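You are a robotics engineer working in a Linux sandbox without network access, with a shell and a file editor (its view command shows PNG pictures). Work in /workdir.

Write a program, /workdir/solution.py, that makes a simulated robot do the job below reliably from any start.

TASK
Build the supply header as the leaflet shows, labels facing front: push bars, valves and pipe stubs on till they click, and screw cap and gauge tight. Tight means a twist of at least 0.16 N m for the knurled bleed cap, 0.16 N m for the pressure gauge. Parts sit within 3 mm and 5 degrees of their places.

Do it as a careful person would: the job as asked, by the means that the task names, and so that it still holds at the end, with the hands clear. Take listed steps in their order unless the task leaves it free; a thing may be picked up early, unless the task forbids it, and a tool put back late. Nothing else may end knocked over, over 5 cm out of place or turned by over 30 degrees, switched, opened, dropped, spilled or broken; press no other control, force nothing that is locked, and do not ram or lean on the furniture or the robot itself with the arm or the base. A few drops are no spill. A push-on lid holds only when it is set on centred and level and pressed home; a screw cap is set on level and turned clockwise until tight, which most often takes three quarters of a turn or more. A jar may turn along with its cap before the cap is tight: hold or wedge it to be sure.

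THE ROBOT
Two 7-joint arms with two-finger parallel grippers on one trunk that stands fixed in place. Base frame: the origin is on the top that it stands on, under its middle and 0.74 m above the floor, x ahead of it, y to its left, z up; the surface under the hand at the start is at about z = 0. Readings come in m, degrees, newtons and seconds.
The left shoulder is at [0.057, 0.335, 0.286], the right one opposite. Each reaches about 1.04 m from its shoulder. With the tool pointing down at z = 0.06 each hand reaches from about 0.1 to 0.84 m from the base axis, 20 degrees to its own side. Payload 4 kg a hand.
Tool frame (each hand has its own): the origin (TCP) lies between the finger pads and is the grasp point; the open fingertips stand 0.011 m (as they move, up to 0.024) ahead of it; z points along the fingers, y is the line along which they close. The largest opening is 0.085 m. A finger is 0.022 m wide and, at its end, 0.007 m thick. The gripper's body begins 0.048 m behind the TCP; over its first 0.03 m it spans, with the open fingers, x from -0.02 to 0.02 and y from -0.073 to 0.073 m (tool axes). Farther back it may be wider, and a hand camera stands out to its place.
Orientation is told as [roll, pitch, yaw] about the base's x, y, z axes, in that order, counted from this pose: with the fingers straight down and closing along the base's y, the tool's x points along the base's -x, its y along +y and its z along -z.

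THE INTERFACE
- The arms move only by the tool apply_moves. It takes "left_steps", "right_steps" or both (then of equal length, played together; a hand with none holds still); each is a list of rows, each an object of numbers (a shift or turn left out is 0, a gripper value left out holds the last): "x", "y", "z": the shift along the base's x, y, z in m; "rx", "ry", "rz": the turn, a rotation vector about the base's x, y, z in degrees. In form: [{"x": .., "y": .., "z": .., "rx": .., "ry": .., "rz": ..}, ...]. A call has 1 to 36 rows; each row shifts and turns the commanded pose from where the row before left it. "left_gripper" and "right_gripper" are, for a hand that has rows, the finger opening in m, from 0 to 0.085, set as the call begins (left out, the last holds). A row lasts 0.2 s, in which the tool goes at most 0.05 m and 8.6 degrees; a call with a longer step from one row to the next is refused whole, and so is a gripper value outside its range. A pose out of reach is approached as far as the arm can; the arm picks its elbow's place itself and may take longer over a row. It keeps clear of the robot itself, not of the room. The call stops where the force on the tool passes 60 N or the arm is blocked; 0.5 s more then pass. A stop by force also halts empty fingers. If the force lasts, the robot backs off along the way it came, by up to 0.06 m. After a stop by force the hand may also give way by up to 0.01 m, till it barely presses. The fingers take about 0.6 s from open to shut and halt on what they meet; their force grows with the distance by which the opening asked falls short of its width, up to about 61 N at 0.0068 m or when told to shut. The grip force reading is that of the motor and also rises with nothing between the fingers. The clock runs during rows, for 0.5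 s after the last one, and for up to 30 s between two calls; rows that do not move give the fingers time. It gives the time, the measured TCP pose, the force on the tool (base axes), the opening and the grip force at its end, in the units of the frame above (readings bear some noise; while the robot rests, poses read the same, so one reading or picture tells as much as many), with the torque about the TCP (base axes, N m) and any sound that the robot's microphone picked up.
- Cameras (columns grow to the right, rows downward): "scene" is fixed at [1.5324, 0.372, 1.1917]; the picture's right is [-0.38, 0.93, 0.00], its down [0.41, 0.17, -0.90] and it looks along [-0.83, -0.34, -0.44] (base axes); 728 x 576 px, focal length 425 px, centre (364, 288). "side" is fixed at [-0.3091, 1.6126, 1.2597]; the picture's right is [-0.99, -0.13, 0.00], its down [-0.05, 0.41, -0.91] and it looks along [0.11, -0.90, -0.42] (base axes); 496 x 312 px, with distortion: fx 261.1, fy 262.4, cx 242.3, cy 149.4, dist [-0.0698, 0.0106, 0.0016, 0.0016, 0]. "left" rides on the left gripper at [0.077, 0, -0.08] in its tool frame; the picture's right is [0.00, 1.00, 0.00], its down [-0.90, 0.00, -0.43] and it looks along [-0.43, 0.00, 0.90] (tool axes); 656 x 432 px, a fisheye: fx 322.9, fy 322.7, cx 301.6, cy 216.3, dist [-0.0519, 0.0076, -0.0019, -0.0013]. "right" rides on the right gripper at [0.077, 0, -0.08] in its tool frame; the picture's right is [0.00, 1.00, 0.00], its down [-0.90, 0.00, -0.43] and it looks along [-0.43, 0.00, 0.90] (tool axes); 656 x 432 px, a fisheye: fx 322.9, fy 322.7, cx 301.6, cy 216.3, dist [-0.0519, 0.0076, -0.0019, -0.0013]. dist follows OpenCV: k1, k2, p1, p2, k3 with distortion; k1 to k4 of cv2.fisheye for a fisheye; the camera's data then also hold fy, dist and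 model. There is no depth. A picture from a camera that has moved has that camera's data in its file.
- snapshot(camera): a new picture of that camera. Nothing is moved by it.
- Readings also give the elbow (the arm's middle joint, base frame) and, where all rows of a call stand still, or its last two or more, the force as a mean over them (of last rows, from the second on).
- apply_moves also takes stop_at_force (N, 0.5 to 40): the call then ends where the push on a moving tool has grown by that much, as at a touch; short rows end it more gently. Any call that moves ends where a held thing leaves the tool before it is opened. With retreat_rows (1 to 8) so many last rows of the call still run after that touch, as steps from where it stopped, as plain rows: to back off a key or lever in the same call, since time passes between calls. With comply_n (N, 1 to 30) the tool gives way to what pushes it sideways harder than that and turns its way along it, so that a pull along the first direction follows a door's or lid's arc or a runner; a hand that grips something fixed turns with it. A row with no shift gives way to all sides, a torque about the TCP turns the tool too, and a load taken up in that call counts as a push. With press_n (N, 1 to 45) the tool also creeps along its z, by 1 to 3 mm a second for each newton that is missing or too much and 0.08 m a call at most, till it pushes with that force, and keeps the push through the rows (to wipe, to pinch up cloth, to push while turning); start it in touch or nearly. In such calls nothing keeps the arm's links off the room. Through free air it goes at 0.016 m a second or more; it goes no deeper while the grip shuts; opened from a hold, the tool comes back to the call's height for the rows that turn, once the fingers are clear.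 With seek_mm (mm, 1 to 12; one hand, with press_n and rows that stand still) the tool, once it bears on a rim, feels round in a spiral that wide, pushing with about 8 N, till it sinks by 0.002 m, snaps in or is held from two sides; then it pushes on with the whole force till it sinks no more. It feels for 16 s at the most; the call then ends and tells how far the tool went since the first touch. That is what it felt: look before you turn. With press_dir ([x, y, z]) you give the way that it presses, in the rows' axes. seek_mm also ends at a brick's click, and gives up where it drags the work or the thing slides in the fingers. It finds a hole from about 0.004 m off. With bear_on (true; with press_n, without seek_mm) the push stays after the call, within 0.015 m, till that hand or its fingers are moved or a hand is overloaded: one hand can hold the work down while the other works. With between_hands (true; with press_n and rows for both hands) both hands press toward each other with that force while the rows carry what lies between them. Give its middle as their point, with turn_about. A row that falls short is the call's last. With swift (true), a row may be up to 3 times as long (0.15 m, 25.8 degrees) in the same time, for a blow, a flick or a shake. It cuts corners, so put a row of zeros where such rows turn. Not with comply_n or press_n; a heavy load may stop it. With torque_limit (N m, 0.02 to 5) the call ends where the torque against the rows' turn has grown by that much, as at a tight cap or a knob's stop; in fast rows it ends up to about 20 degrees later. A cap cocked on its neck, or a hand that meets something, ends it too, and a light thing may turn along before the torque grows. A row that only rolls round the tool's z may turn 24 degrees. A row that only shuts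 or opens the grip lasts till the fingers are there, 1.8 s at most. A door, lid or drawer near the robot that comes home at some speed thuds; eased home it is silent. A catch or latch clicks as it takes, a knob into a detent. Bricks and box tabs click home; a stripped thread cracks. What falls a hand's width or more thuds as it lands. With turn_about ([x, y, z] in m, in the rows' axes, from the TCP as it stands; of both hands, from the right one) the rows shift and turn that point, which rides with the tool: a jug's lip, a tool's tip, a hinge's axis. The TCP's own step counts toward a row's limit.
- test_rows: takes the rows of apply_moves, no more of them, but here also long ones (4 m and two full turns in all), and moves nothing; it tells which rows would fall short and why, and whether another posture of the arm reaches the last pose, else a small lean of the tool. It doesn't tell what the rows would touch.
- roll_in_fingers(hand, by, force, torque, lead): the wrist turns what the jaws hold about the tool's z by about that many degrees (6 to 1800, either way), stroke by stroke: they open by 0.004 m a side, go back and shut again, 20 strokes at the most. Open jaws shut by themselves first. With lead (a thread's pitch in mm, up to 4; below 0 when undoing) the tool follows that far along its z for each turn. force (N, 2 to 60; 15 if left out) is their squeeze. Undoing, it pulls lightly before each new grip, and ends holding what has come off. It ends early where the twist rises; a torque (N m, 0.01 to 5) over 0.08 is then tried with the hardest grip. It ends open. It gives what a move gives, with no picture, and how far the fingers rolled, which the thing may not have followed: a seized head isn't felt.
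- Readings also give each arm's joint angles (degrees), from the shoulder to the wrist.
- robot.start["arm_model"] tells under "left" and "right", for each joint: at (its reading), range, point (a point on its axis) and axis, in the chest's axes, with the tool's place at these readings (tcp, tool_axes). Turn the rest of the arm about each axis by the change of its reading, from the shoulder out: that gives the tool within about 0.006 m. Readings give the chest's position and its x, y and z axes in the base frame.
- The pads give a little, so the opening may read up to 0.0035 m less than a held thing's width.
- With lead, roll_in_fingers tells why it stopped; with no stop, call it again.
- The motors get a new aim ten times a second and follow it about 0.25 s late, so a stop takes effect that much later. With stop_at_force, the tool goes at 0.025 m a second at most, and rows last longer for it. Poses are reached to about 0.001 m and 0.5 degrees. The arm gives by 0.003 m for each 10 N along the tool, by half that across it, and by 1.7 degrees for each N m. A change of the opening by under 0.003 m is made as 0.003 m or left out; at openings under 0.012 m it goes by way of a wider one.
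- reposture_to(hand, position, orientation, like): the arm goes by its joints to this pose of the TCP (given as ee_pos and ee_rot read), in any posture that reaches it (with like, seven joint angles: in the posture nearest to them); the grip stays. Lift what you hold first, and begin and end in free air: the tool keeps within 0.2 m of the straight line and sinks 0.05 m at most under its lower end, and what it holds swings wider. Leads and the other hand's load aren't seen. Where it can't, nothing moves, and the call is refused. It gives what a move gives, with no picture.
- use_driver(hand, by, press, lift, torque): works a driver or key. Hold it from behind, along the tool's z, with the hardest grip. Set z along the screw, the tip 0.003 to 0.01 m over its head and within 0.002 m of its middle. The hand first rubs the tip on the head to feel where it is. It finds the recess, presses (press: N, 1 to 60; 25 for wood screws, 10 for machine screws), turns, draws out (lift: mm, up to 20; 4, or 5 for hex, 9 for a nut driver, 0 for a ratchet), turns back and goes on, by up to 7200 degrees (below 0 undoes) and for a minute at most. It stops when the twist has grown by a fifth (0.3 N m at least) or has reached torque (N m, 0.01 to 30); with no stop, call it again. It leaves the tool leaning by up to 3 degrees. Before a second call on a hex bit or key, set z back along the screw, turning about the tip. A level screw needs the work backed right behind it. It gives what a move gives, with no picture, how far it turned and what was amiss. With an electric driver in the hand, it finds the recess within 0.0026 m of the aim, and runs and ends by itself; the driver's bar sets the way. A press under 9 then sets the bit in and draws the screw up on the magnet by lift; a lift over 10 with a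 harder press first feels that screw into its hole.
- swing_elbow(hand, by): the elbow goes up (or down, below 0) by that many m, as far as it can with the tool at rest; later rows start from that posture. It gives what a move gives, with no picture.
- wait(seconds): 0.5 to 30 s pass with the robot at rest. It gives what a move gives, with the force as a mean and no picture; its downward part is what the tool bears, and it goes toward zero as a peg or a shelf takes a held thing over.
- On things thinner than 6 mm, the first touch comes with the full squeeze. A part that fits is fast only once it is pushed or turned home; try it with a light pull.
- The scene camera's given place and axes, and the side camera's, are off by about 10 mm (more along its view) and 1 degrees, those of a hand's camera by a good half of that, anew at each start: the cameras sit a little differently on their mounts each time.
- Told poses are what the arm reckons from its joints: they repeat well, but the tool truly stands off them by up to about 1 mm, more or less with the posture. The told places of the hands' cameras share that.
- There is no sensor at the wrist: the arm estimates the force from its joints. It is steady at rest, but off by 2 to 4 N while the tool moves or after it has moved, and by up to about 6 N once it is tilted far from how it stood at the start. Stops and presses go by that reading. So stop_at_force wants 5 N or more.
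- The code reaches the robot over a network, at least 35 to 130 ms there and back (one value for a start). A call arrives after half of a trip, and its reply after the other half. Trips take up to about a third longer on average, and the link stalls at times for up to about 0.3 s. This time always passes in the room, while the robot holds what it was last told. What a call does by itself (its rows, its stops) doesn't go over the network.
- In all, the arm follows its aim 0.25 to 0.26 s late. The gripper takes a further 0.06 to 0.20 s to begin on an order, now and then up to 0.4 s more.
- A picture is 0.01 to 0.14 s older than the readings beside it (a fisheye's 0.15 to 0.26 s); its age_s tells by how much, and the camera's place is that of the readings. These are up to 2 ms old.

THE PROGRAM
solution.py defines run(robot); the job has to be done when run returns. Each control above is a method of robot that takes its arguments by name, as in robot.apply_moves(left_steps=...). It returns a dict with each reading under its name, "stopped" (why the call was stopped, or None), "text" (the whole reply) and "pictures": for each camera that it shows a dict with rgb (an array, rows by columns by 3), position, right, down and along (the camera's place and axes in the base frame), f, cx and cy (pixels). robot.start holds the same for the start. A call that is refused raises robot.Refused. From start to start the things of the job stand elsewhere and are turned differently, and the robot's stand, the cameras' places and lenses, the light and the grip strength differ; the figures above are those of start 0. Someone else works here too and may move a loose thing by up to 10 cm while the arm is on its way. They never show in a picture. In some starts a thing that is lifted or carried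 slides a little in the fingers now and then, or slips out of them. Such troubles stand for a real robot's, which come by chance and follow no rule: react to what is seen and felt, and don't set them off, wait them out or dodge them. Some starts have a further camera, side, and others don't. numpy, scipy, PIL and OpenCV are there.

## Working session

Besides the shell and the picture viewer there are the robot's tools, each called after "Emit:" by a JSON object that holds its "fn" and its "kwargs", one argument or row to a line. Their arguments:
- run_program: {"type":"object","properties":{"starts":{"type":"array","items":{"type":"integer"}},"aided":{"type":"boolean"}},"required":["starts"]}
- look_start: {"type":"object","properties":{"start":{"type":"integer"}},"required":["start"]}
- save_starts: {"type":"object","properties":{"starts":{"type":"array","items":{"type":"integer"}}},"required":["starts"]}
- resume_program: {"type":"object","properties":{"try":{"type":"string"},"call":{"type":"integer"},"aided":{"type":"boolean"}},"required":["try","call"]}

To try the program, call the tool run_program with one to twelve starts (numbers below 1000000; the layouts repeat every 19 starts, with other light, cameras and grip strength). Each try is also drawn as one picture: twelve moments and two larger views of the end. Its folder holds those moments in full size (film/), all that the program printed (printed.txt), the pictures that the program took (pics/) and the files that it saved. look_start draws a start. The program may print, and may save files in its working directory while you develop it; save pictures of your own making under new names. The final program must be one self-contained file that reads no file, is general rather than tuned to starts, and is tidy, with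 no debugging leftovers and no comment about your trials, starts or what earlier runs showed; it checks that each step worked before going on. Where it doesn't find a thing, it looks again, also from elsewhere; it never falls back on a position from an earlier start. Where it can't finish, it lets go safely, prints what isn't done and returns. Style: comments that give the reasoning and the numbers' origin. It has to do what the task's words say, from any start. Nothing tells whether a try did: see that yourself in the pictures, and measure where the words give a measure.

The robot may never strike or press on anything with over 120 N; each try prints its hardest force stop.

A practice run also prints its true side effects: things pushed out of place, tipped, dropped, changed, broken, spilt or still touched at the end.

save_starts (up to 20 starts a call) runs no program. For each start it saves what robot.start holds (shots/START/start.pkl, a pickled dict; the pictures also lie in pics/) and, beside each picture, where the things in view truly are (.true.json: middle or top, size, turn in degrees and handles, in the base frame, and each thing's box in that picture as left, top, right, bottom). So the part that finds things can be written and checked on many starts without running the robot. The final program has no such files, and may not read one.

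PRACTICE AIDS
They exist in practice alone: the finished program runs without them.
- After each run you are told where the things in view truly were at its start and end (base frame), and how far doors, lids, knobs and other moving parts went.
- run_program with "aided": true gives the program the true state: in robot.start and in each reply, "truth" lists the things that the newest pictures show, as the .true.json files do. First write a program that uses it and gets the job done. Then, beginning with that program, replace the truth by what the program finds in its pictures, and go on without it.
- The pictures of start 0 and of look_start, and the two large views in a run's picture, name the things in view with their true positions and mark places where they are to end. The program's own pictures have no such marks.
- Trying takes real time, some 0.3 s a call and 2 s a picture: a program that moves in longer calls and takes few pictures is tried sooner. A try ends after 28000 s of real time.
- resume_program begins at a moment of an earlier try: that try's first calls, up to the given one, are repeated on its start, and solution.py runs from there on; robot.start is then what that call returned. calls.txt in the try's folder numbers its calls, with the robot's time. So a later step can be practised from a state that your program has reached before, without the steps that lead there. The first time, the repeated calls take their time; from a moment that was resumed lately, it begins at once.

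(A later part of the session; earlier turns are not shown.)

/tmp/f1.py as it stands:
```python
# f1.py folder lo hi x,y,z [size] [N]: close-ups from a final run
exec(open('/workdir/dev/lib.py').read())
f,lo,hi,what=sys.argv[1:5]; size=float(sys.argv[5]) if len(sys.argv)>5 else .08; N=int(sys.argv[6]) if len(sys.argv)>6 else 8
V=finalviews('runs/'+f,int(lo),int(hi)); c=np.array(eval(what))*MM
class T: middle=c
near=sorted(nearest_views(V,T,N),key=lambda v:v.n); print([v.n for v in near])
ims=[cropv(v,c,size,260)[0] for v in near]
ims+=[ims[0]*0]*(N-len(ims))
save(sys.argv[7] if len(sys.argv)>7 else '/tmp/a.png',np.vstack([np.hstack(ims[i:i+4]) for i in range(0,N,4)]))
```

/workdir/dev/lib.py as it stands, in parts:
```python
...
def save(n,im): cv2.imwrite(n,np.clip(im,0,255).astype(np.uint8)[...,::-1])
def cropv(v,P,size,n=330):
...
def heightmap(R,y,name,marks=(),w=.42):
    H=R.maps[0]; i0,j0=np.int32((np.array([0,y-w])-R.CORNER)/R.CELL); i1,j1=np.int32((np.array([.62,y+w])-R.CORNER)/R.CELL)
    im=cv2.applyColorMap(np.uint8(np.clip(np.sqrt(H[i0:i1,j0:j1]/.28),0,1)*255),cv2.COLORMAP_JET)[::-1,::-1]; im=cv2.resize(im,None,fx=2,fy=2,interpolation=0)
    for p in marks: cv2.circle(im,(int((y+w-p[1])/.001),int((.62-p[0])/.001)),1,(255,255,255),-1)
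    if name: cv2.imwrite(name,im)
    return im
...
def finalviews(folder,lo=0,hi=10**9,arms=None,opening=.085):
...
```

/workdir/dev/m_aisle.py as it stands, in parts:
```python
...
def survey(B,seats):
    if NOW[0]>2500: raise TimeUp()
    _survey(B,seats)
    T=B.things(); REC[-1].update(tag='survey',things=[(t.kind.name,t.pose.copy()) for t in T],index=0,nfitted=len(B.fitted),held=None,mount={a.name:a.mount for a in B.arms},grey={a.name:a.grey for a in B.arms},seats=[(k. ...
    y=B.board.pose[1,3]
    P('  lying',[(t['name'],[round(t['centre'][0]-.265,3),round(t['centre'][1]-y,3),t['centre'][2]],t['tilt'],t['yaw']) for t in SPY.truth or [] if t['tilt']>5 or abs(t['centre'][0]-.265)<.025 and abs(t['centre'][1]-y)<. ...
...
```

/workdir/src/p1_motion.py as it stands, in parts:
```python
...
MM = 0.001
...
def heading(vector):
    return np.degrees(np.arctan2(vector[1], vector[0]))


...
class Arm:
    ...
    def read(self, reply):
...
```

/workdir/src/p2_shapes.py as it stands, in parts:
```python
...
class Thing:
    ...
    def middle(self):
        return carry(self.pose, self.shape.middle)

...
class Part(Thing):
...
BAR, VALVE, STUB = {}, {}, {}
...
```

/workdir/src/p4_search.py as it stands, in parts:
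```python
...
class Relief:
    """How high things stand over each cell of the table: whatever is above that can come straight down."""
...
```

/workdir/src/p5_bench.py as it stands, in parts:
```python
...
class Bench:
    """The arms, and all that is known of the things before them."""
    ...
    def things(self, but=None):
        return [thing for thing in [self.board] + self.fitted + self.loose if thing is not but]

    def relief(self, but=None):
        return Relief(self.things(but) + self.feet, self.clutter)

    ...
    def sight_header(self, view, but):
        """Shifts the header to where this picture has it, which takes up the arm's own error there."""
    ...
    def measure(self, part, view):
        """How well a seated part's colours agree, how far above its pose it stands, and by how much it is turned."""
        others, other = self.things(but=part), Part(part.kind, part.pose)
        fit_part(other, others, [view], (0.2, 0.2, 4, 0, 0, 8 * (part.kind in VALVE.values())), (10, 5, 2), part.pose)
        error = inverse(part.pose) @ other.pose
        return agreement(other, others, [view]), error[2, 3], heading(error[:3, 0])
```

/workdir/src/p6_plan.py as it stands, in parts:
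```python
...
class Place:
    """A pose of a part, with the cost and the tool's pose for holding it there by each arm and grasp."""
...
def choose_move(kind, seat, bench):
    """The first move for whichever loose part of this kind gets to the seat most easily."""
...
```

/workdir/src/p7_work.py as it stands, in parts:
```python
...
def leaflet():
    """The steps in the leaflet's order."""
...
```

View /workdir/runs/023_start248/pics/116_right.png

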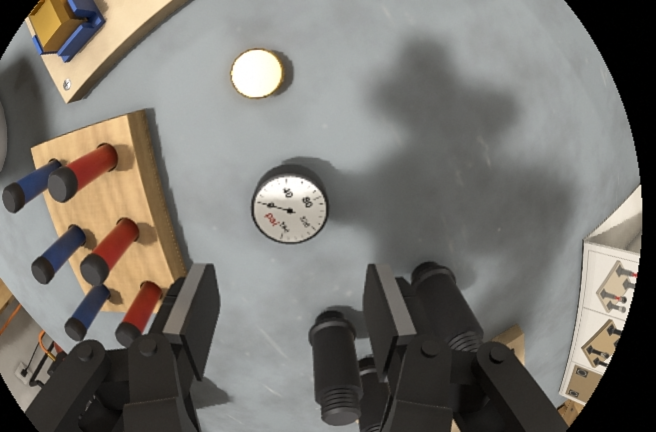

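```bash
cd /workdir; mkdir -p dev/keep/src_aisle; cp src/* dev/keep/src_aisle/ 2>/dev/null; cp dev/keep/src_020/* src/; ls src; for s in 244 245 247 250; do echo == $s; ls runs/023_start$s/pics/*.png | sed 's/.*\///;s/.png//;s/_left/L/;s/_right/R/' | tr '\n' ' '; echo; done; head -5 runs/023_start245/calls.txt; cat runs/023_start245/printed.txt; cat dev/common.py dev/tail.py
```

```text
p1_motion.py
p2_shapes.py
p3_vision.py
p4_search.py
p5_bench.py
p6_plan.py
p7_work.py
== 244
000L 000R 000_scene 000_side 007R 012R 017R 021R 026R 030R 038L 042L 047L 051L 056L 064L 070L 078L 088L 095R 103R 113R 117R 125R 140R 144R 152R 164R 173L 180L 191L 195L 202L 214L 219L 226L 235L 242L 253L 260L 271L 275L 283L 293L 297L 305L 315L 319L 327L 337L 343L 351L 361L 365L 373L 383L 392L 396L 400L 404L 408L 413L 417L 423R 427R 431R 435R 439R 443R 447R 452R 456R 460R 464R 468R 472R 478L 482L 487L 491L 495L 501L 507L 511L 515L 519L 523L 527L 531L 537R 541R 545R 550R 554R 558R 562R 566R 571R 575R 579R 583R 587R 593L 597L 601L 605L 609L 615L 622L 629L 637L 644L 657L 661L 668L 678L 682L 689L 699L 703L 710L 722L 
== 245
000L 000R 000_scene 000_side 007R 012R 017R 021R 026R 030R 037L 042L 047L 051L 056L 061L 066L 075L 086L 095R 103R 112R 117R 124R 128R 132R 137R 141R 145R 150R 156L 161L 165L 170L 174L 178L 183L 190R 198R 210R 214R 221R 234R 240L 248L 260L 265L 272L 284L 291L 298L 306L 319L 323L 327L 331L 335L 339L 347R 351R 355R 359R 363R 367R 375L 383L 394L 401L 412L 416L 423L 436L 440L 447L 460L 464L 471L 481L 486L 493L 505L 509L 517L 527L 533L 547L 551L 555L 559L 563L 567L 571L 577R 582R 586R 590R 594R 598R 602R 608L 617L 629L 640L 654L 665L 676L 688L 693L 700L 710L 714L 722L 732L 736L 743L 753L 765L 
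== 247
000L 000R 000_scene 000_side 007R 012R 017R 021R 026R 030R 037L 042L 047L 051L 056L 061L 066L 075L 084L 095R 103R 112R 117R 125R 138R 142R 153R 157R 162R 166R 170R 174R 178R 185L 189L 193L 198L 202L 206L 210L 215L 224L 228L 232L 236L 240L 245L 252R 256R 261R 265R 269R 273R 278R 285R 297R 305L 313L 323L 327L 334L 345L 350L 357L 368L 372L 379L 390L 394L 401L 414L 418L 425L 436L 440L 447L 460L 464L 471L 481L 488L 495L 503L 508L 515L 519L 523L 527L 531L 535L 539L 546R 550R 554R 558R 562R 566R 570R 577L 584L 592L 599L 610L 614L 621L 633L 645L 649L 656L 666L 670L 678L 688L 
== 250
000L 000R 000_scene 000_side 007R 012R 017R 021R 026R 030R 037L 042L 047L 051L 057L 061L 066L 075L 084L 093R 101R 112R 116R 123R 127R 132R 136R 141R 145R 149R 158L 163L 167L 171L 176L 180L 184L 191R 199R 211R 215R 222R 235R 241L 249L 260L 264L 272L 282L 288L 295L 305L 310L 317L 327L 332L 339L 349L 353L 361L 371L 375L 383L 395L 400L 407L 417L 423L 430L 438L 446L 456L 461L 468L 481L 485L 492L 505L 509L 516L 526L 
1 2.8 s test_rows
2 6.2 s apply_moves
3 6.2 s test_rows
4 7.6 s apply_moves
5 8.7 s wait
Looking again: a bleed cap is no longer where it was.
Looking again: left arm: stopped in row 7 (left hand): the held thing left the tool; the commanded pose is now the measured one.
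Looking again: left arm: stopped in row 5 (left hand): the held thing left the tool; the commanded pose is now the measured one.
A blue valve stays turned by -6 degrees.

import pickle, time
LOG=open('log.txt','w'); T0=time.time(); NOW=[0.0]; TRUTH={}; REC=[]
def P(*a):
    if a[0] is not None: print('%6.1f'%NOW[0],*a,file=LOG,flush=True)
def brief(k):
    o=[]
    for n,v in k.items():
        if n.endswith('_steps'):
            s=np.array([[r.get(c,0) for c in('x','y','z','rx','ry','rz')] for r in v]).sum(0)
            o.append(f"{n[0]}x{len(v)}{np.round(s*[1e3,1e3,1e3,1,1,1],1).tolist()}")
        else: o.append(f"{n}={np.round(v,3).tolist() if not isinstance(v,(str,bool)) else v}")
    return ' '.join(o)
class Spy:
    "records calls; hides the truth from the program"
    def __init__(s,r):
        s.r=r; s.Refused=r.Refused; s.start=dict(r.start); s.n=0; s.f=open('trace.txt','w'); s.last=r.start
        s.truth=s.start.pop('truth',None); REC.append(dict(start=s.start,truth=s.truth))
    def __getattr__(s,name):
        def call(**k):
            s.n+=1
            try: r=getattr(s.r,name)(**k)
            except s.Refused as e: print(s.n,name,brief(k),'REFUSED',e,file=s.f,flush=True); raise
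            if 'truth' in r: s.truth=r.pop('truth')
            if s.n%40==0: pickle.dump(REC,open('rec.pkl','wb'))
            t=''
            if 'time' in r:
                NOW[0]=r['time']; s.last=r; h=k.get('hand') or ('left' if 'left_steps' in k else 'right' if 'right_steps' in k else None)
                if h: t=f"p{np.round(np.array(r[h+'_ee_pos'])*1e3,1).tolist()} r{r[h+'_ee_rot']} F{r.get(h+'_mean force',r[h+'_wrist_force'])} T{r[h+'_torque']} w{r[h+'_grip_width']}"
            keys=('left_','right_','time','chest')
            x=' | '.join(l for l in r['text'].split('\n') if not l.startswith(keys)) if name!='snapshot' else ''
            print(s.n,'%.1f'%NOW[0],name,brief(k),'->',t,x[:420],file=s.f,flush=True)
            if name=='snapshot':
                c=k['camera']; REC.append(dict(n=s.n,hand=c,pic={a:b for a,b in r['pictures'][c].items() if a!='rgb'},reply={a:b for a,b in s.last.items() if a not in('pictures','text')},truth=s.truth))
            return r
        return call
def kindof(n):
    c=RED if ('red' in n or 'hot' in n) else BLUE
    return BAR[c] if 'bar' in n else VALVE[c] if 'valve' in n else STUB[c] if 'stub' in n else CAP if 'cap' in n else GAUGE
def fmt(a,b):
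    d=between(a,b); return '(%.1f %.1f %.1f|%.1f %.1f %.1f)'%(*(d[:3]*1e3),*np.degrees(d[3:]))
def truthof(part,pose=None):
    m=carry(part.pose if pose is None else pose,part.shape.middle); c=[t for t in (SPY.truth or []) if kindof(t['name']) is part.kind]
    return min(c,key=lambda t:np.linalg.norm(m-t['centre'])) if c else None
def err1(part,pose):
    t=truthof(part,pose)
    if t is None: return '?'
    e=(np.array(t['centre'])-carry(pose,part.shape.middle))*1e3; dy=0 if part.kind.round or t['tilt']>5 else wrapped(t['yaw']+90-heading(pose[:3,0]))
    return 'true(%.1f %.1f %.1f|yaw %.1f tilt %d/%.0f)'%(*e,dy,t['tilt'],angle(pose[:3,2],UP))
def errors(parts):
    if len(parts)==1: return err1(parts[0],parts[0].pose)
    return [(p.kind.name,p.middle.round(3).tolist()) for p in parts if p.kind is not RACK and p.pose[2,2]<.9]
def offseat(F,step,part=None):
    if part is not None: return err1(part,F.seat(step))
    return err1(F.move.part,F.move.arm.pose@F.held)
def inhand(F,view):
    arm,part=F.move.arm,F.move.part; pads=arm.pose@shift(0,0,.015); o=Part(part.kind,part.pose); others=F.bench.things(but=part)
    c=agreement(part,others,[view]); e=fit(o,others,[view],(.3,.3,5,.3,8,1),(8,4,2,2),pads)
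    return 'col %.2f loose %.2f '%(c,e)+fmt(inverse(pads)@part.pose@shift(part.shape.middle),inverse(pads)@o.pose@shift(part.shape.middle))+' '+err1(part,part.pose)
def glance(F,m):
    F.bench.look(m.arm); m.part.pose=m.arm.pose@F.held; return err1(m.part,m.part.pose)
def note(F,tag,part):
    B=F.bench; T=B.things()
    REC[-1].update(tag=tag,things=[(t.kind.name,t.pose.copy()) for t in T],index=T.index(part),nfitted=len(B.fitted),held=None if F.held is None else F.held.copy(),mount={a.name:a.mount for a in B.arms},grey={a.name:a.grey for a in B.arms})
def describe(m):
    a,b=m.tools[0],m.tools[-1]
    if m.how==SWEEP: return f"{m.arm.name} cost {m.cost:.1f} SWEEP rod from {m.part.middle.round(3).tolist()} hand {angle(a[:3,2],-UP):.0f} lean {np.degrees(m.goal[:2,2]).round()} yaw {yaw_and_lean(b)[0]:.0f} at {(m.goal[:3,3]*1e3).round()} by {((b-m.tools[1])[:3,3]*1e3).round()}"
    if m.how in(SHOVE,TURN): return f"{m.arm.name} cost {m.cost:.1f} {'SHOVE' if m.how==SHOVE else 'TURN'} from {m.part.middle.round(3).tolist()} lean {angle(a[:3,2],-UP):.0f} yaw {yaw_and_lean(a)[0]:.0f} at {(a[:3,3]*1e3).round()} by {((b-a)[:3,3]*1e3).round()}"
    return f"{m.arm.name} cost {m.cost:.1f} from {m.part.middle.round(3).tolist()} lean {angle(a[:3,2],-UP):.0f}/{angle(b[:3,2],-UP):.0f} yaw {yaw_and_lean(a)[0]:.0f}/{yaw_and_lean(b)[0]:.0f} w {m.grasp.width*1e3:.0f} tip {carry(m.grasp.pose,np.array([0,0,.024]))[2]*1e3:.0f} "+('seat' if m.how==FIT else f"{'TIP' if m.how==TIP_UP else 'to'} {m.goal[:3,3].round(2).tolist()} up {m.goal[2,2]:.0f}")
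def maydrop(F,goal): pass

_run=run
def run(robot):
    global SPY
    SPY=Spy(robot)
    try: _run(SPY)
    finally:
        pickle.dump(REC,open('rec.pkl','wb')); P('real',round(time.time()-T0))
```

View /workdir/runs/023_start245/film.png

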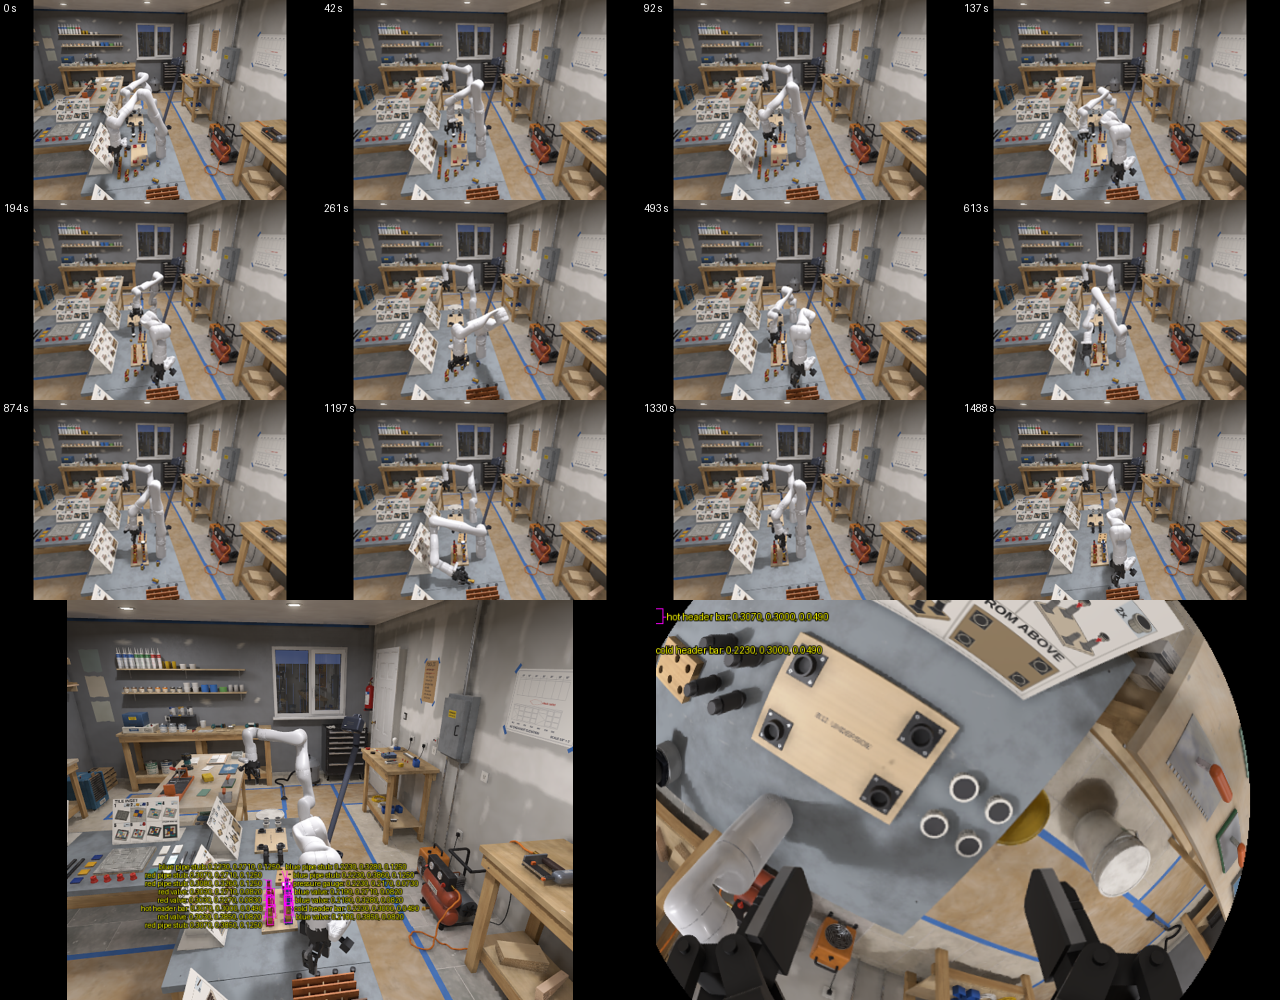

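```bash
cd /workdir; export OMP_NUM_THREADS=1 OPENBLAS_NUM_THREADS=1; cat > /tmp/g1.py <<'E'
exec(open('/workdir/dev/lib.py').read())
f=sys.argv[1]; ns=eval(sys.argv[2]); c=np.array(eval(sys.argv[3]))*MM; size=float(sys.argv[4]); px=int(sys.argv[5]); cols=int(sys.argv[6])
ims=[]
for n in ns:
    v=finalviews('runs/'+f,n,n)[0]; im=np.ascontiguousarray(cropv(v,c,size,px)[0]); cv2.putText(im,str(n),(3,14),0,.5,(255,255,0)); ims.append(im)
while len(ims)%cols: ims.append(ims[0]*0)
save(sys.argv[7] if len(sys.argv)>7 else '/tmp/a.png',np.vstack([np.hstack(ims[i:i+cols]) for i in range(0,len(ims),cols)]))
E
python3 /tmp/g1.py 023_start245 "[608,617,629,640,654,665,676,688,710,732,753,765]" "[250,330,80]" .22 360 4 /tmp/a.png
python3 /tmp/f1.py 023_start244 390 625 "[170,420,20]" .3 12 /tmp/b.png
```

```text
[396, 413, 478, 495, 501, 511, 527, 531, 593, 609, 615, 622]
```

View /tmp/a.png

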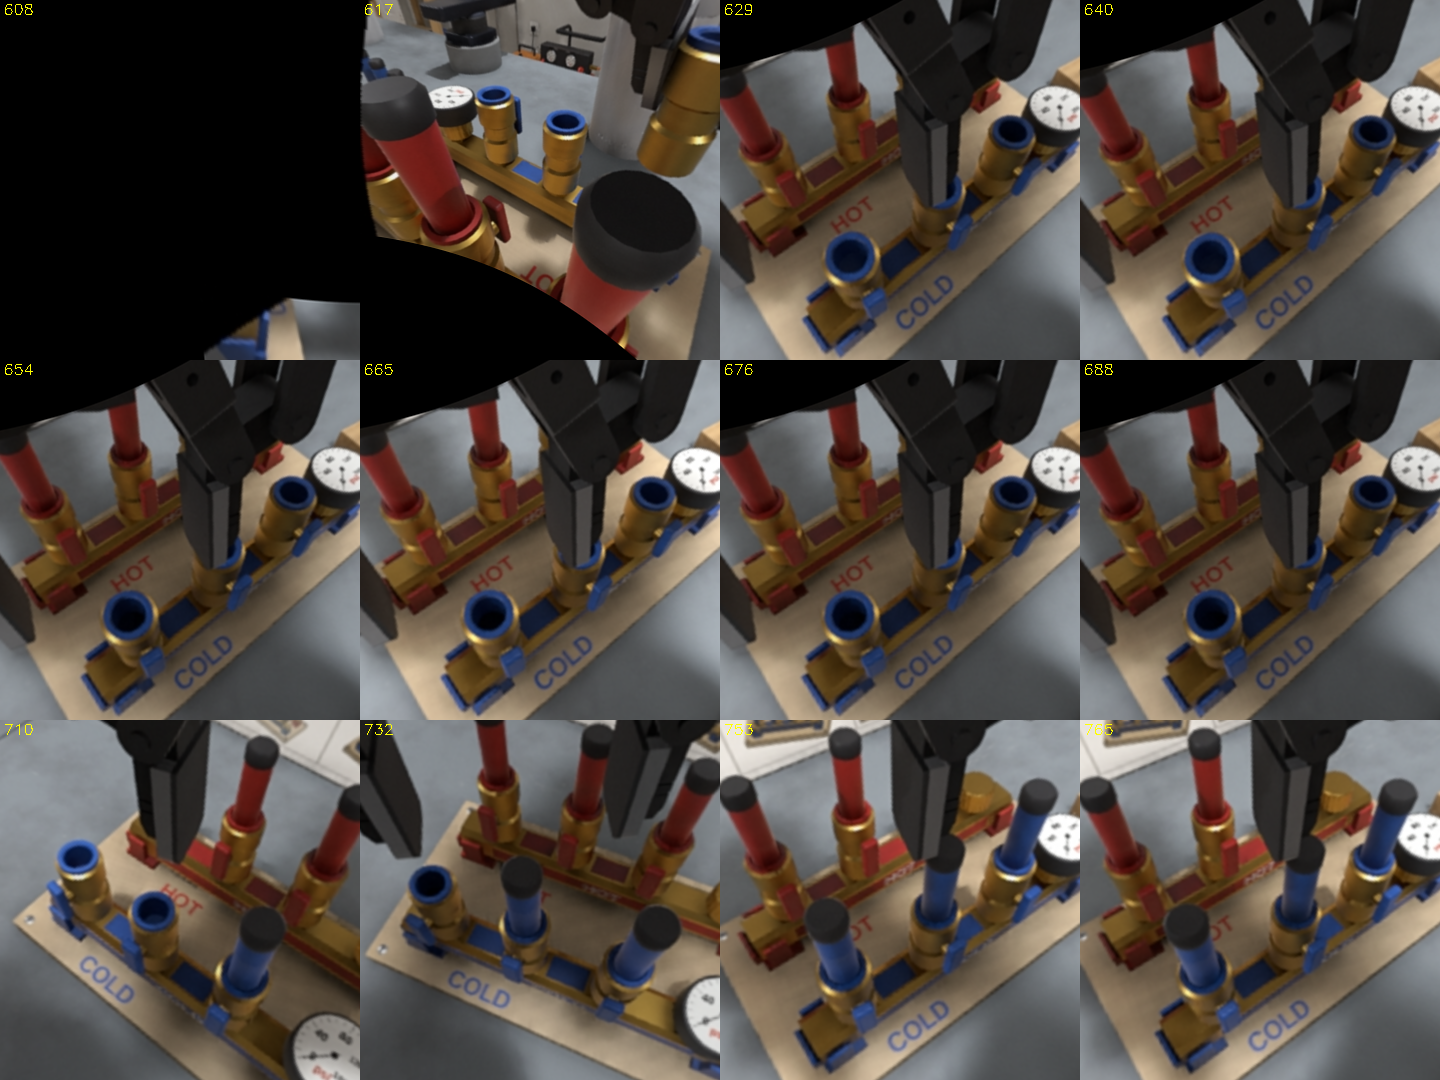

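View /tmp/b.png

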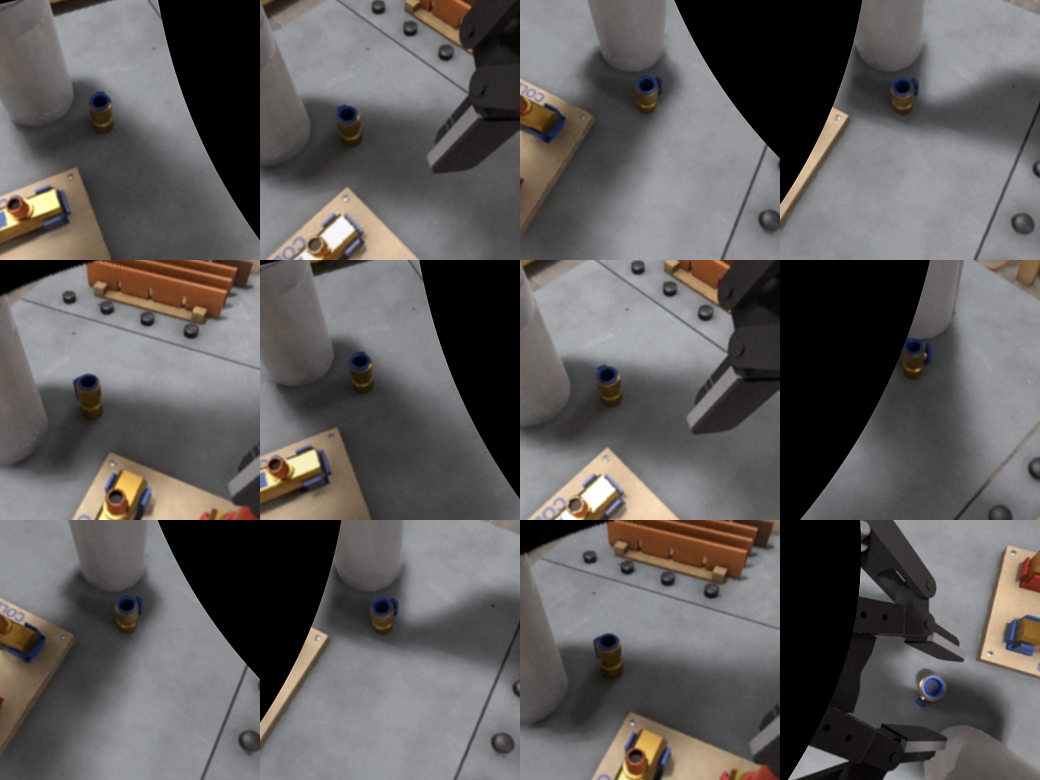

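Emit:
{"fn": "save_starts", "kwargs": {
  "starts": [244,245,247,248,250]
}}

```text
shots/244: start.pkl, pics/000_scene.true.json, pics/000_right.true.json, pics/000_left.true.json, pics/000_side.true.json
shots/245: start.pkl, pics/000_scene.true.json, pics/000_right.true.json, pics/000_left.true.json, pics/000_side.true.json
shots/247: start.pkl, pics/000_scene.true.json, pics/000_right.true.json, pics/000_left.true.json, pics/000_side.true.json
shots/248: start.pkl, pics/000_scene.true.json, pics/000_right.true.json, pics/000_left.true.json, pics/000_side.true.json
shots/250: start.pkl, pics/000_scene.true.json, pics/000_right.true.json, pics/000_left.true.json, pics/000_side.true.json
```

```bash
cd /workdir; cat runs/023_start245/pics/640_left.json; echo; grep -n "P(" src/*.py | cut -c1-230; cat /tmp/e1.py | head -12; sed -n '/^5[89][0-9] /,/^645 /p' runs/023_start245/calls.txt | tr '\n' ';' | cut -c1-2500
```

```text
{"position": [0.1662, 0.4006, 0.2644], "right": [0.2582, 0.9661, 0.0012], "down": [0.9393, -0.2513, 0.2338], "along": [0.2262, -0.0591, -0.9723], "f": 322.9, "cx": 301.6, "cy": 216.3, "fy": 322.7, "dist": [-0.0519, 0.0076, -0.0019, -0.0013], "model": "fisheye", "age_s": 0.243}
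src/p1_motion.py:150:        P(setattr(self, 'force', np.array(reply.get(self.name + "_mean force", reply[self.name + "_wrist_force"]))))
src/p4_search.py:163:            P('      handle', yaw)
src/p4_search.py:197:    P('      slid?', round(edges, 2), round(colours, 2), round(max(t[0] for t in tries[1:]), 2))
src/p4_search.py:215:            P('      ends', side, round(contrast, 2))
src/p4_search.py:241:        P('   ', rivals[best].kind.name, best, np.round([colours[best], edges[best]], 2), rivals[best].middle.round(3), rivals[best].pose[2, :3].round(1))
src/p5_bench.py:60:                    P('tour:', trouble)
src/p5_bench.py:94:            P('  perched?', kind.name, round(edges, 2), round(agreement(part, self.things(), near), 2))
src/p5_bench.py:110:        P('survey', len(self.loose), errors(self.loose))
src/p5_bench.py:118:                P('      still', part.kind.name, round(likeness, 2)) if likeness < 0.55 else 0
src/p5_bench.py:131:        P('  locate', round(edges, 2), round(colours, 2), fmt(part.pose, pose), errors([Part(part.kind, pose)]))
src/p5_bench.py:145:        P('  header', round(edges, 2), fmt(shift(but.pose[:3, 3]), whole.pose @ shift(but.pose[:3, 3])))
src/p7_work.py:79:        P(note(self, 'take', part))
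src/p7_work.py:89:        P('  grip', fmt(tool, arm.pose), round(1e3 * (arm.opening - move.grasp.width), 1))
src/p7_work.py:100:        P(note(self, 'hand', part))
src/p7_work.py:101:        P('  hand', inhand(self, view))
src/p7_work.py:103:        P('  SLID', fmt(part.pose, seen), errors([Part(part.kind, seen)])) if seen is not part.pose else 0
src/p7_work.py:119:        P(maydrop(self, raised(tool, above)))
src/p7_work.py:148:        P('  down', fmt(tool, arm.pose), arm.force)
src/p7_work.py:156:        P('  tipped', move.arm.force, move.arm.opening, glance(self, move))
src/p7_work.py:164:        P('  shoved', fmt(tool, move.arm.pose), move.arm.force)
src/p7_work.py:183:        P('  above', fmt(tool, arm.pose), offseat(self, step))
src/p7_work.py:186:        P('  touch', fmt(tool, arm.pose), arm.force)
src/p7_work.py:190:            P('  SEEK', fmt(tool, arm.pose), arm.force)
src/p7_work.py:217:                P('  press', force, arm.clicked, fmt(seated, arm.pose), arm.force)
src/p7_work.py:241:                P('  TOP', force, arm.clicked, fmt(tool, arm.pose), arm.force)
src/p7_work.py:249:        P('  roll', round(1e3 * arm.pose[2, 3], 1), [line for line in reply["text"].split("\n") if line.startswith(("fingers", "strokes", "stopped", "heard"))])
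src/p7_work.py:279:        P(note(self, 'inspect', part))
src/p7_work.py:290:            P('  inspect', round(colours, 2), round(height * 1e3, 1), offseat(self, step, part))
src/p7_work.py:295:            P('  yaw', round(yaw, 1), errors([valve])) if valve else 0
src/p7_work.py:312:        P('  TURN', describe(move), round(1e3 * (arm.opening - move.grasp.width), 1))
src/p7_work.py:321:            P(step.kind.name, describe(move))
src/p7_work.py:354:                P('  ASIDE', trouble)
src/p7_work.py:391:                P('TROUBLE', trouble)
import re
def sub(f,a,b,n=1):
    p='/workdir/src/'+f; s=open(p).read(); assert s.count(a)==n,(f,a,s.count(a)); open(p,'w').write(s.replace(a,b))
# --- motion
sub('p1_motion.py','''        self.move([raised(self.pose, height)], stride=0.015)
''','''        self.move([raised(self.pose, height)], stride=0.015, exact=False)
''')
sub('p1_motion.py','''    def travel(self, goal, height, then=(), grip=None):
        """Up to a safe height, across and down to the goal, in a posture that suits what follows."""
        start, landing = self.aloft(self.pose, height), [self.aloft(goal, height), goal]
        for long_way in (False, True):
            path = [start] + self.arc(start, landing[0], long_way) + [goal]
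580 1230.1 s wait;581 1230.2 s snapshot;582 1231.1 s test_rows;583 1236.1 s apply_moves;584 1240.7 s apply_moves;585 1241.9 s apply_moves;586 1242.8 s apply_moves;587 1243.9 s apply_moves;588 1245.9 s apply_moves;589 1246.0 s test_rows;590 1250.8 s apply_moves;591 1251.9 s wait;592 1251.9 s snapshot;593 1252.9 s test_rows;594 1257.9 s apply_moves;595 1262.7 s apply_moves;596 1263.9 s apply_moves;597 1264.9 s apply_moves;598 1266.0 s apply_moves;599 1268.4 s apply_moves;600 1270.3 s apply_moves;601 1281.8 s reposture_to;602 1281.9 s test_rows;603 1283.6 s apply_moves;604 1284.7 s wait;605 1284.8 s snapshot;606 1285.8 s test_rows;607 1290.7 s apply_moves;608 1295.5 s apply_moves;609 1296.5 s apply_moves;610 1297.5 s apply_moves;611 1298.6 s apply_moves;612 1300.6 s apply_moves;613 1300.8 s test_rows;614 1305.5 s apply_moves;615 1306.6 s wait;616 1306.7 s snapshot;617 1307.7 s test_rows;618 1312.6 s apply_moves;619 1317.2 s apply_moves;620 1318.4 s apply_moves;621 1319.3 s apply_moves;622 1320.3 s apply_moves;623 1322.4 s apply_moves;624 1322.6 s test_rows;625 1327.6 s apply_moves;626 1328.6 s wait;627 1328.7 s snapshot;628 1329.6 s test_rows;629 1334.6 s apply_moves;630 1339.4 s apply_moves;631 1340.5 s apply_moves;632 1341.5 s apply_moves;633 1342.5 s apply_moves;634 1344.5 s apply_moves;635 1344.7 s test_rows;636 1349.5 s apply_moves;637 1350.5 s wait;638 1350.6 s snapshot;639 1352.2 s test_rows;640 1360.0 s apply_moves;641 1361.2 s apply_moves;642 1362.2 s wait;643 1362.3 s snapshot;644 1366.1 s apply_moves;645 1367.5 s apply_moves;
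```

```bash
cd /workdir; export OMP_NUM_THREADS=1 OPENBLAS_NUM_THREADS=1; cat >> dev/lib.py <<'E'
def replay(run,st,first=(1,62)):
    "bench after the first survey of a final-build run"
    class Rb: start=pickle.load(open(f'/workdir/shots/{st}/start.pkl','rb'))
    B=Bench(Rb); B.folder=f'/workdir/runs/{run}_start{st}'
    B.V=lambda lo,hi,opening=.085: finalviews(B.folder,lo,hi,{a.name:a for a in B.arms},opening)
    B.tour=lambda y: B.V(*first); B.survey([]); return B
def prefit(B,n):
    "puts the first n steps on the board"
    steps=leaflet()
    for s in steps[:n]:
        s.part=Part(s.kind,(s.after.part if s.after else B.board).pose@s.offset); B.fitted.append(s.part)
    return steps
E
cat > /tmp/g2.py <<'E'
exec(open('/workdir/dev/lib.py').read())
B=replay('023',244,(1,65)); steps=prefit(B,12); s=steps[12]; seat=s.after.part.pose@s.offset; print(s.kind.name)
ims=[]
for lo,hi in ((392,443),(447,501),(507,558),(562,615)):
    B.tour=lambda y: B.V(lo,hi); B.survey([(s.kind,seat)])
    p=[p for p in B.loose if p.kind is s.kind]; print(lo,[(q.middle.round(4),round(heading(q.pose[:3,0])),q.pose[2,2].round(2)) for q in p])
    pl=Place(s.kind,p[0].pose,B.arms,B.relief(but=p[0])); print(' finite',np.isfinite(pl.costs).sum(1),pl.costs.min(1))
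    pl=Place(s.kind,p[0].pose,B.arms,Relief(B.things(but=p[0])+B.feet)); print(' no clutter',np.isfinite(pl.costs).sum(1),pl.costs.min(1))
    try: m=choose_move(s.kind,seat,B); print(' ',m.arm.name,m.cost,m.how)
    except Trouble as t: print(' ',t)
    ims.append(heightmap(B.relief(),.3,None))
cv2.imwrite('/tmp/a.png',np.vstack([np.hstack(ims[:2]),np.hstack(ims[2:])]))
E
time python3 /tmp/g2.py
```

```text
blue valve
392 [(array([0.1318, 0.3954, 0.0299]), -20, np.float64(1.0))]
 finite [0 0] [inf inf]
 no clutter [ 2 15] [15.49927089  2.32927346]
  no blue valve can be got to its seat
447 [(array([0.1306, 0.3952, 0.027 ]), -20, np.float64(1.0))]
 finite [0 3] [       inf 5.55750484]
 no clutter [ 1 14] [13.28461186  2.45515686]
  no blue valve can be got to its seat
507 [(array([0.1319, 0.3954, 0.0301]), -20, np.float64(1.0))]
 finite [0 0] [inf inf]
 no clutter [ 3 15] [13.29583689  2.35905292]
  no blue valve can be got to its seat
562 [(array([0.1308, 0.3952, 0.027 ]), -20, np.float64(1.0))]
 finite [0 1] [       inf 8.55165695]
 no clutter [ 1 14] [13.2864149   2.45522134]
  no blue valve can be got to its seat
real	4m34.077s
user	4m27.765s
sys	0m4.392s
```

View /tmp/a.png

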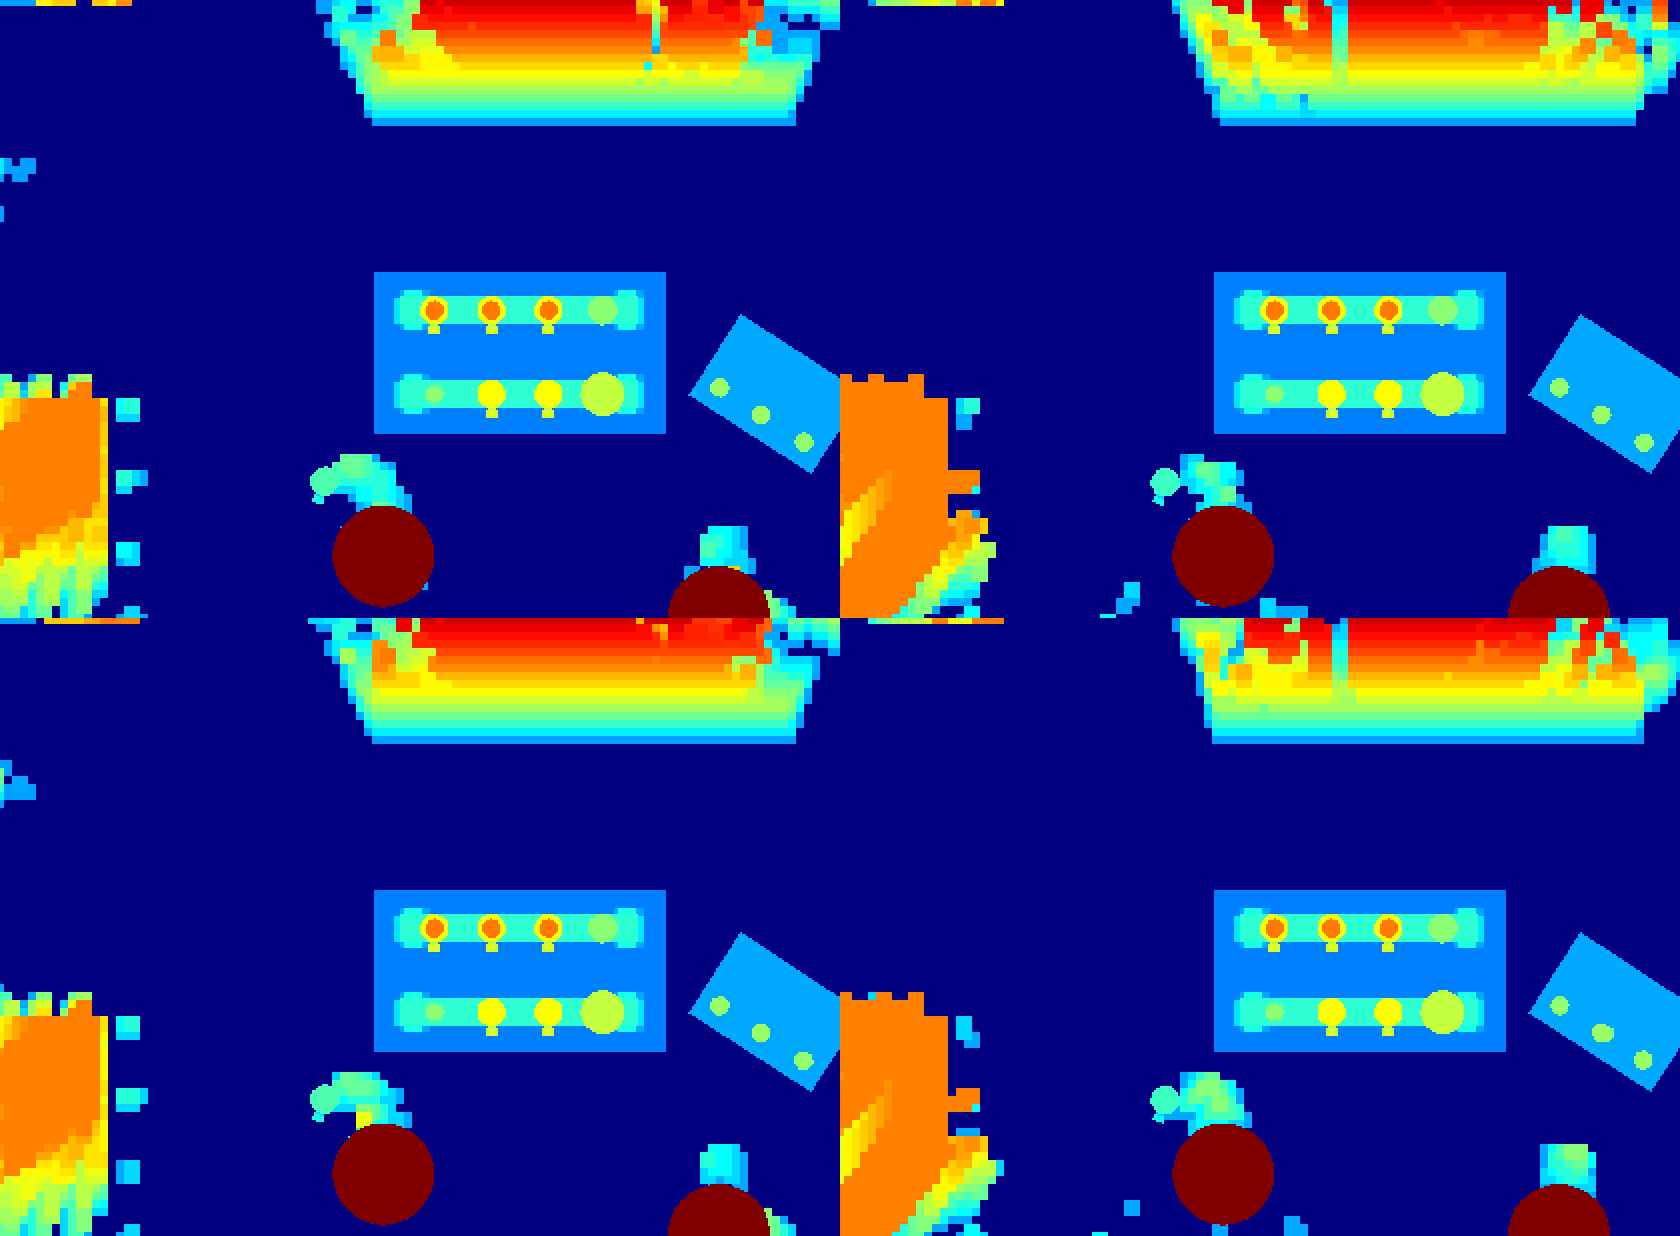

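```bash
cd /workdir; export OMP_NUM_THREADS=1 OPENBLAS_NUM_THREADS=1; cat > /tmp/g3.py <<'E'
exec(open('/workdir/dev/lib.py').read())
B=replay('023',245,(1,62)); pickle.dump(({a.name:(a.mount,a.grey) for a in B.arms},B.board.pose),open('/tmp/b245.pkl','wb')); B.loose=[]
base=B.board.pose.copy()
# picture -> number of steps on
for n,k in ((260,5),(394,6),(412,7),(436,8),(460,9),(481,10),(505,11),(527,12),(629,13),(640,13),(654,13),(665,13),(676,13),(688,13),(710,14),(732,15),(753,16),(765,16)):
    B.fitted=[]; B.board.pose=base.copy(); steps=prefit(B,k); v=B.V(n,n,.06)[0]
    B.sight_header(v,but=steps[k-1].part)
    out=[]
    for s in steps[:k]:
        if s.kind in VALVE.values():
            c,h,y=B.measure(s.part,v); out.append('%s%.0f:%5.1f(%.2f)'%(s.kind.name[0],s.part.pose[1,3]*1e3,y,c))
    print(n,*out)
E
time python3 /tmp/g3.py; python3 /tmp/g1.py 023_start245 "[260,265,272,284,291,298,306,375,383,394,412,436,447,460,481,505]" "[305,290,85]" .13 300 4 /tmp/a.png
```

```text
Traceback (most recent call last):
  File "/tmp/g3.py", line 7, in <module>
    B.sight_header(v,but=steps[k-1].part)
    ~~~~~~~~~~~~~~^^^^^^^^^^^^^^^^^^^^^^^
  File "/workdir/src/p5_bench.py", line 145, in sight_header
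    P('  header', round(edges, 2), fmt(shift(but.pose[:3, 3]), whole.pose @ shift(but.pose[:3, 3])))
                                   ^^^
NameError: name 'fmt' is not defined. Did you mean: 'fit'?

real	2m3.914s
user	2m1.656s
sys	0m1.465s
```

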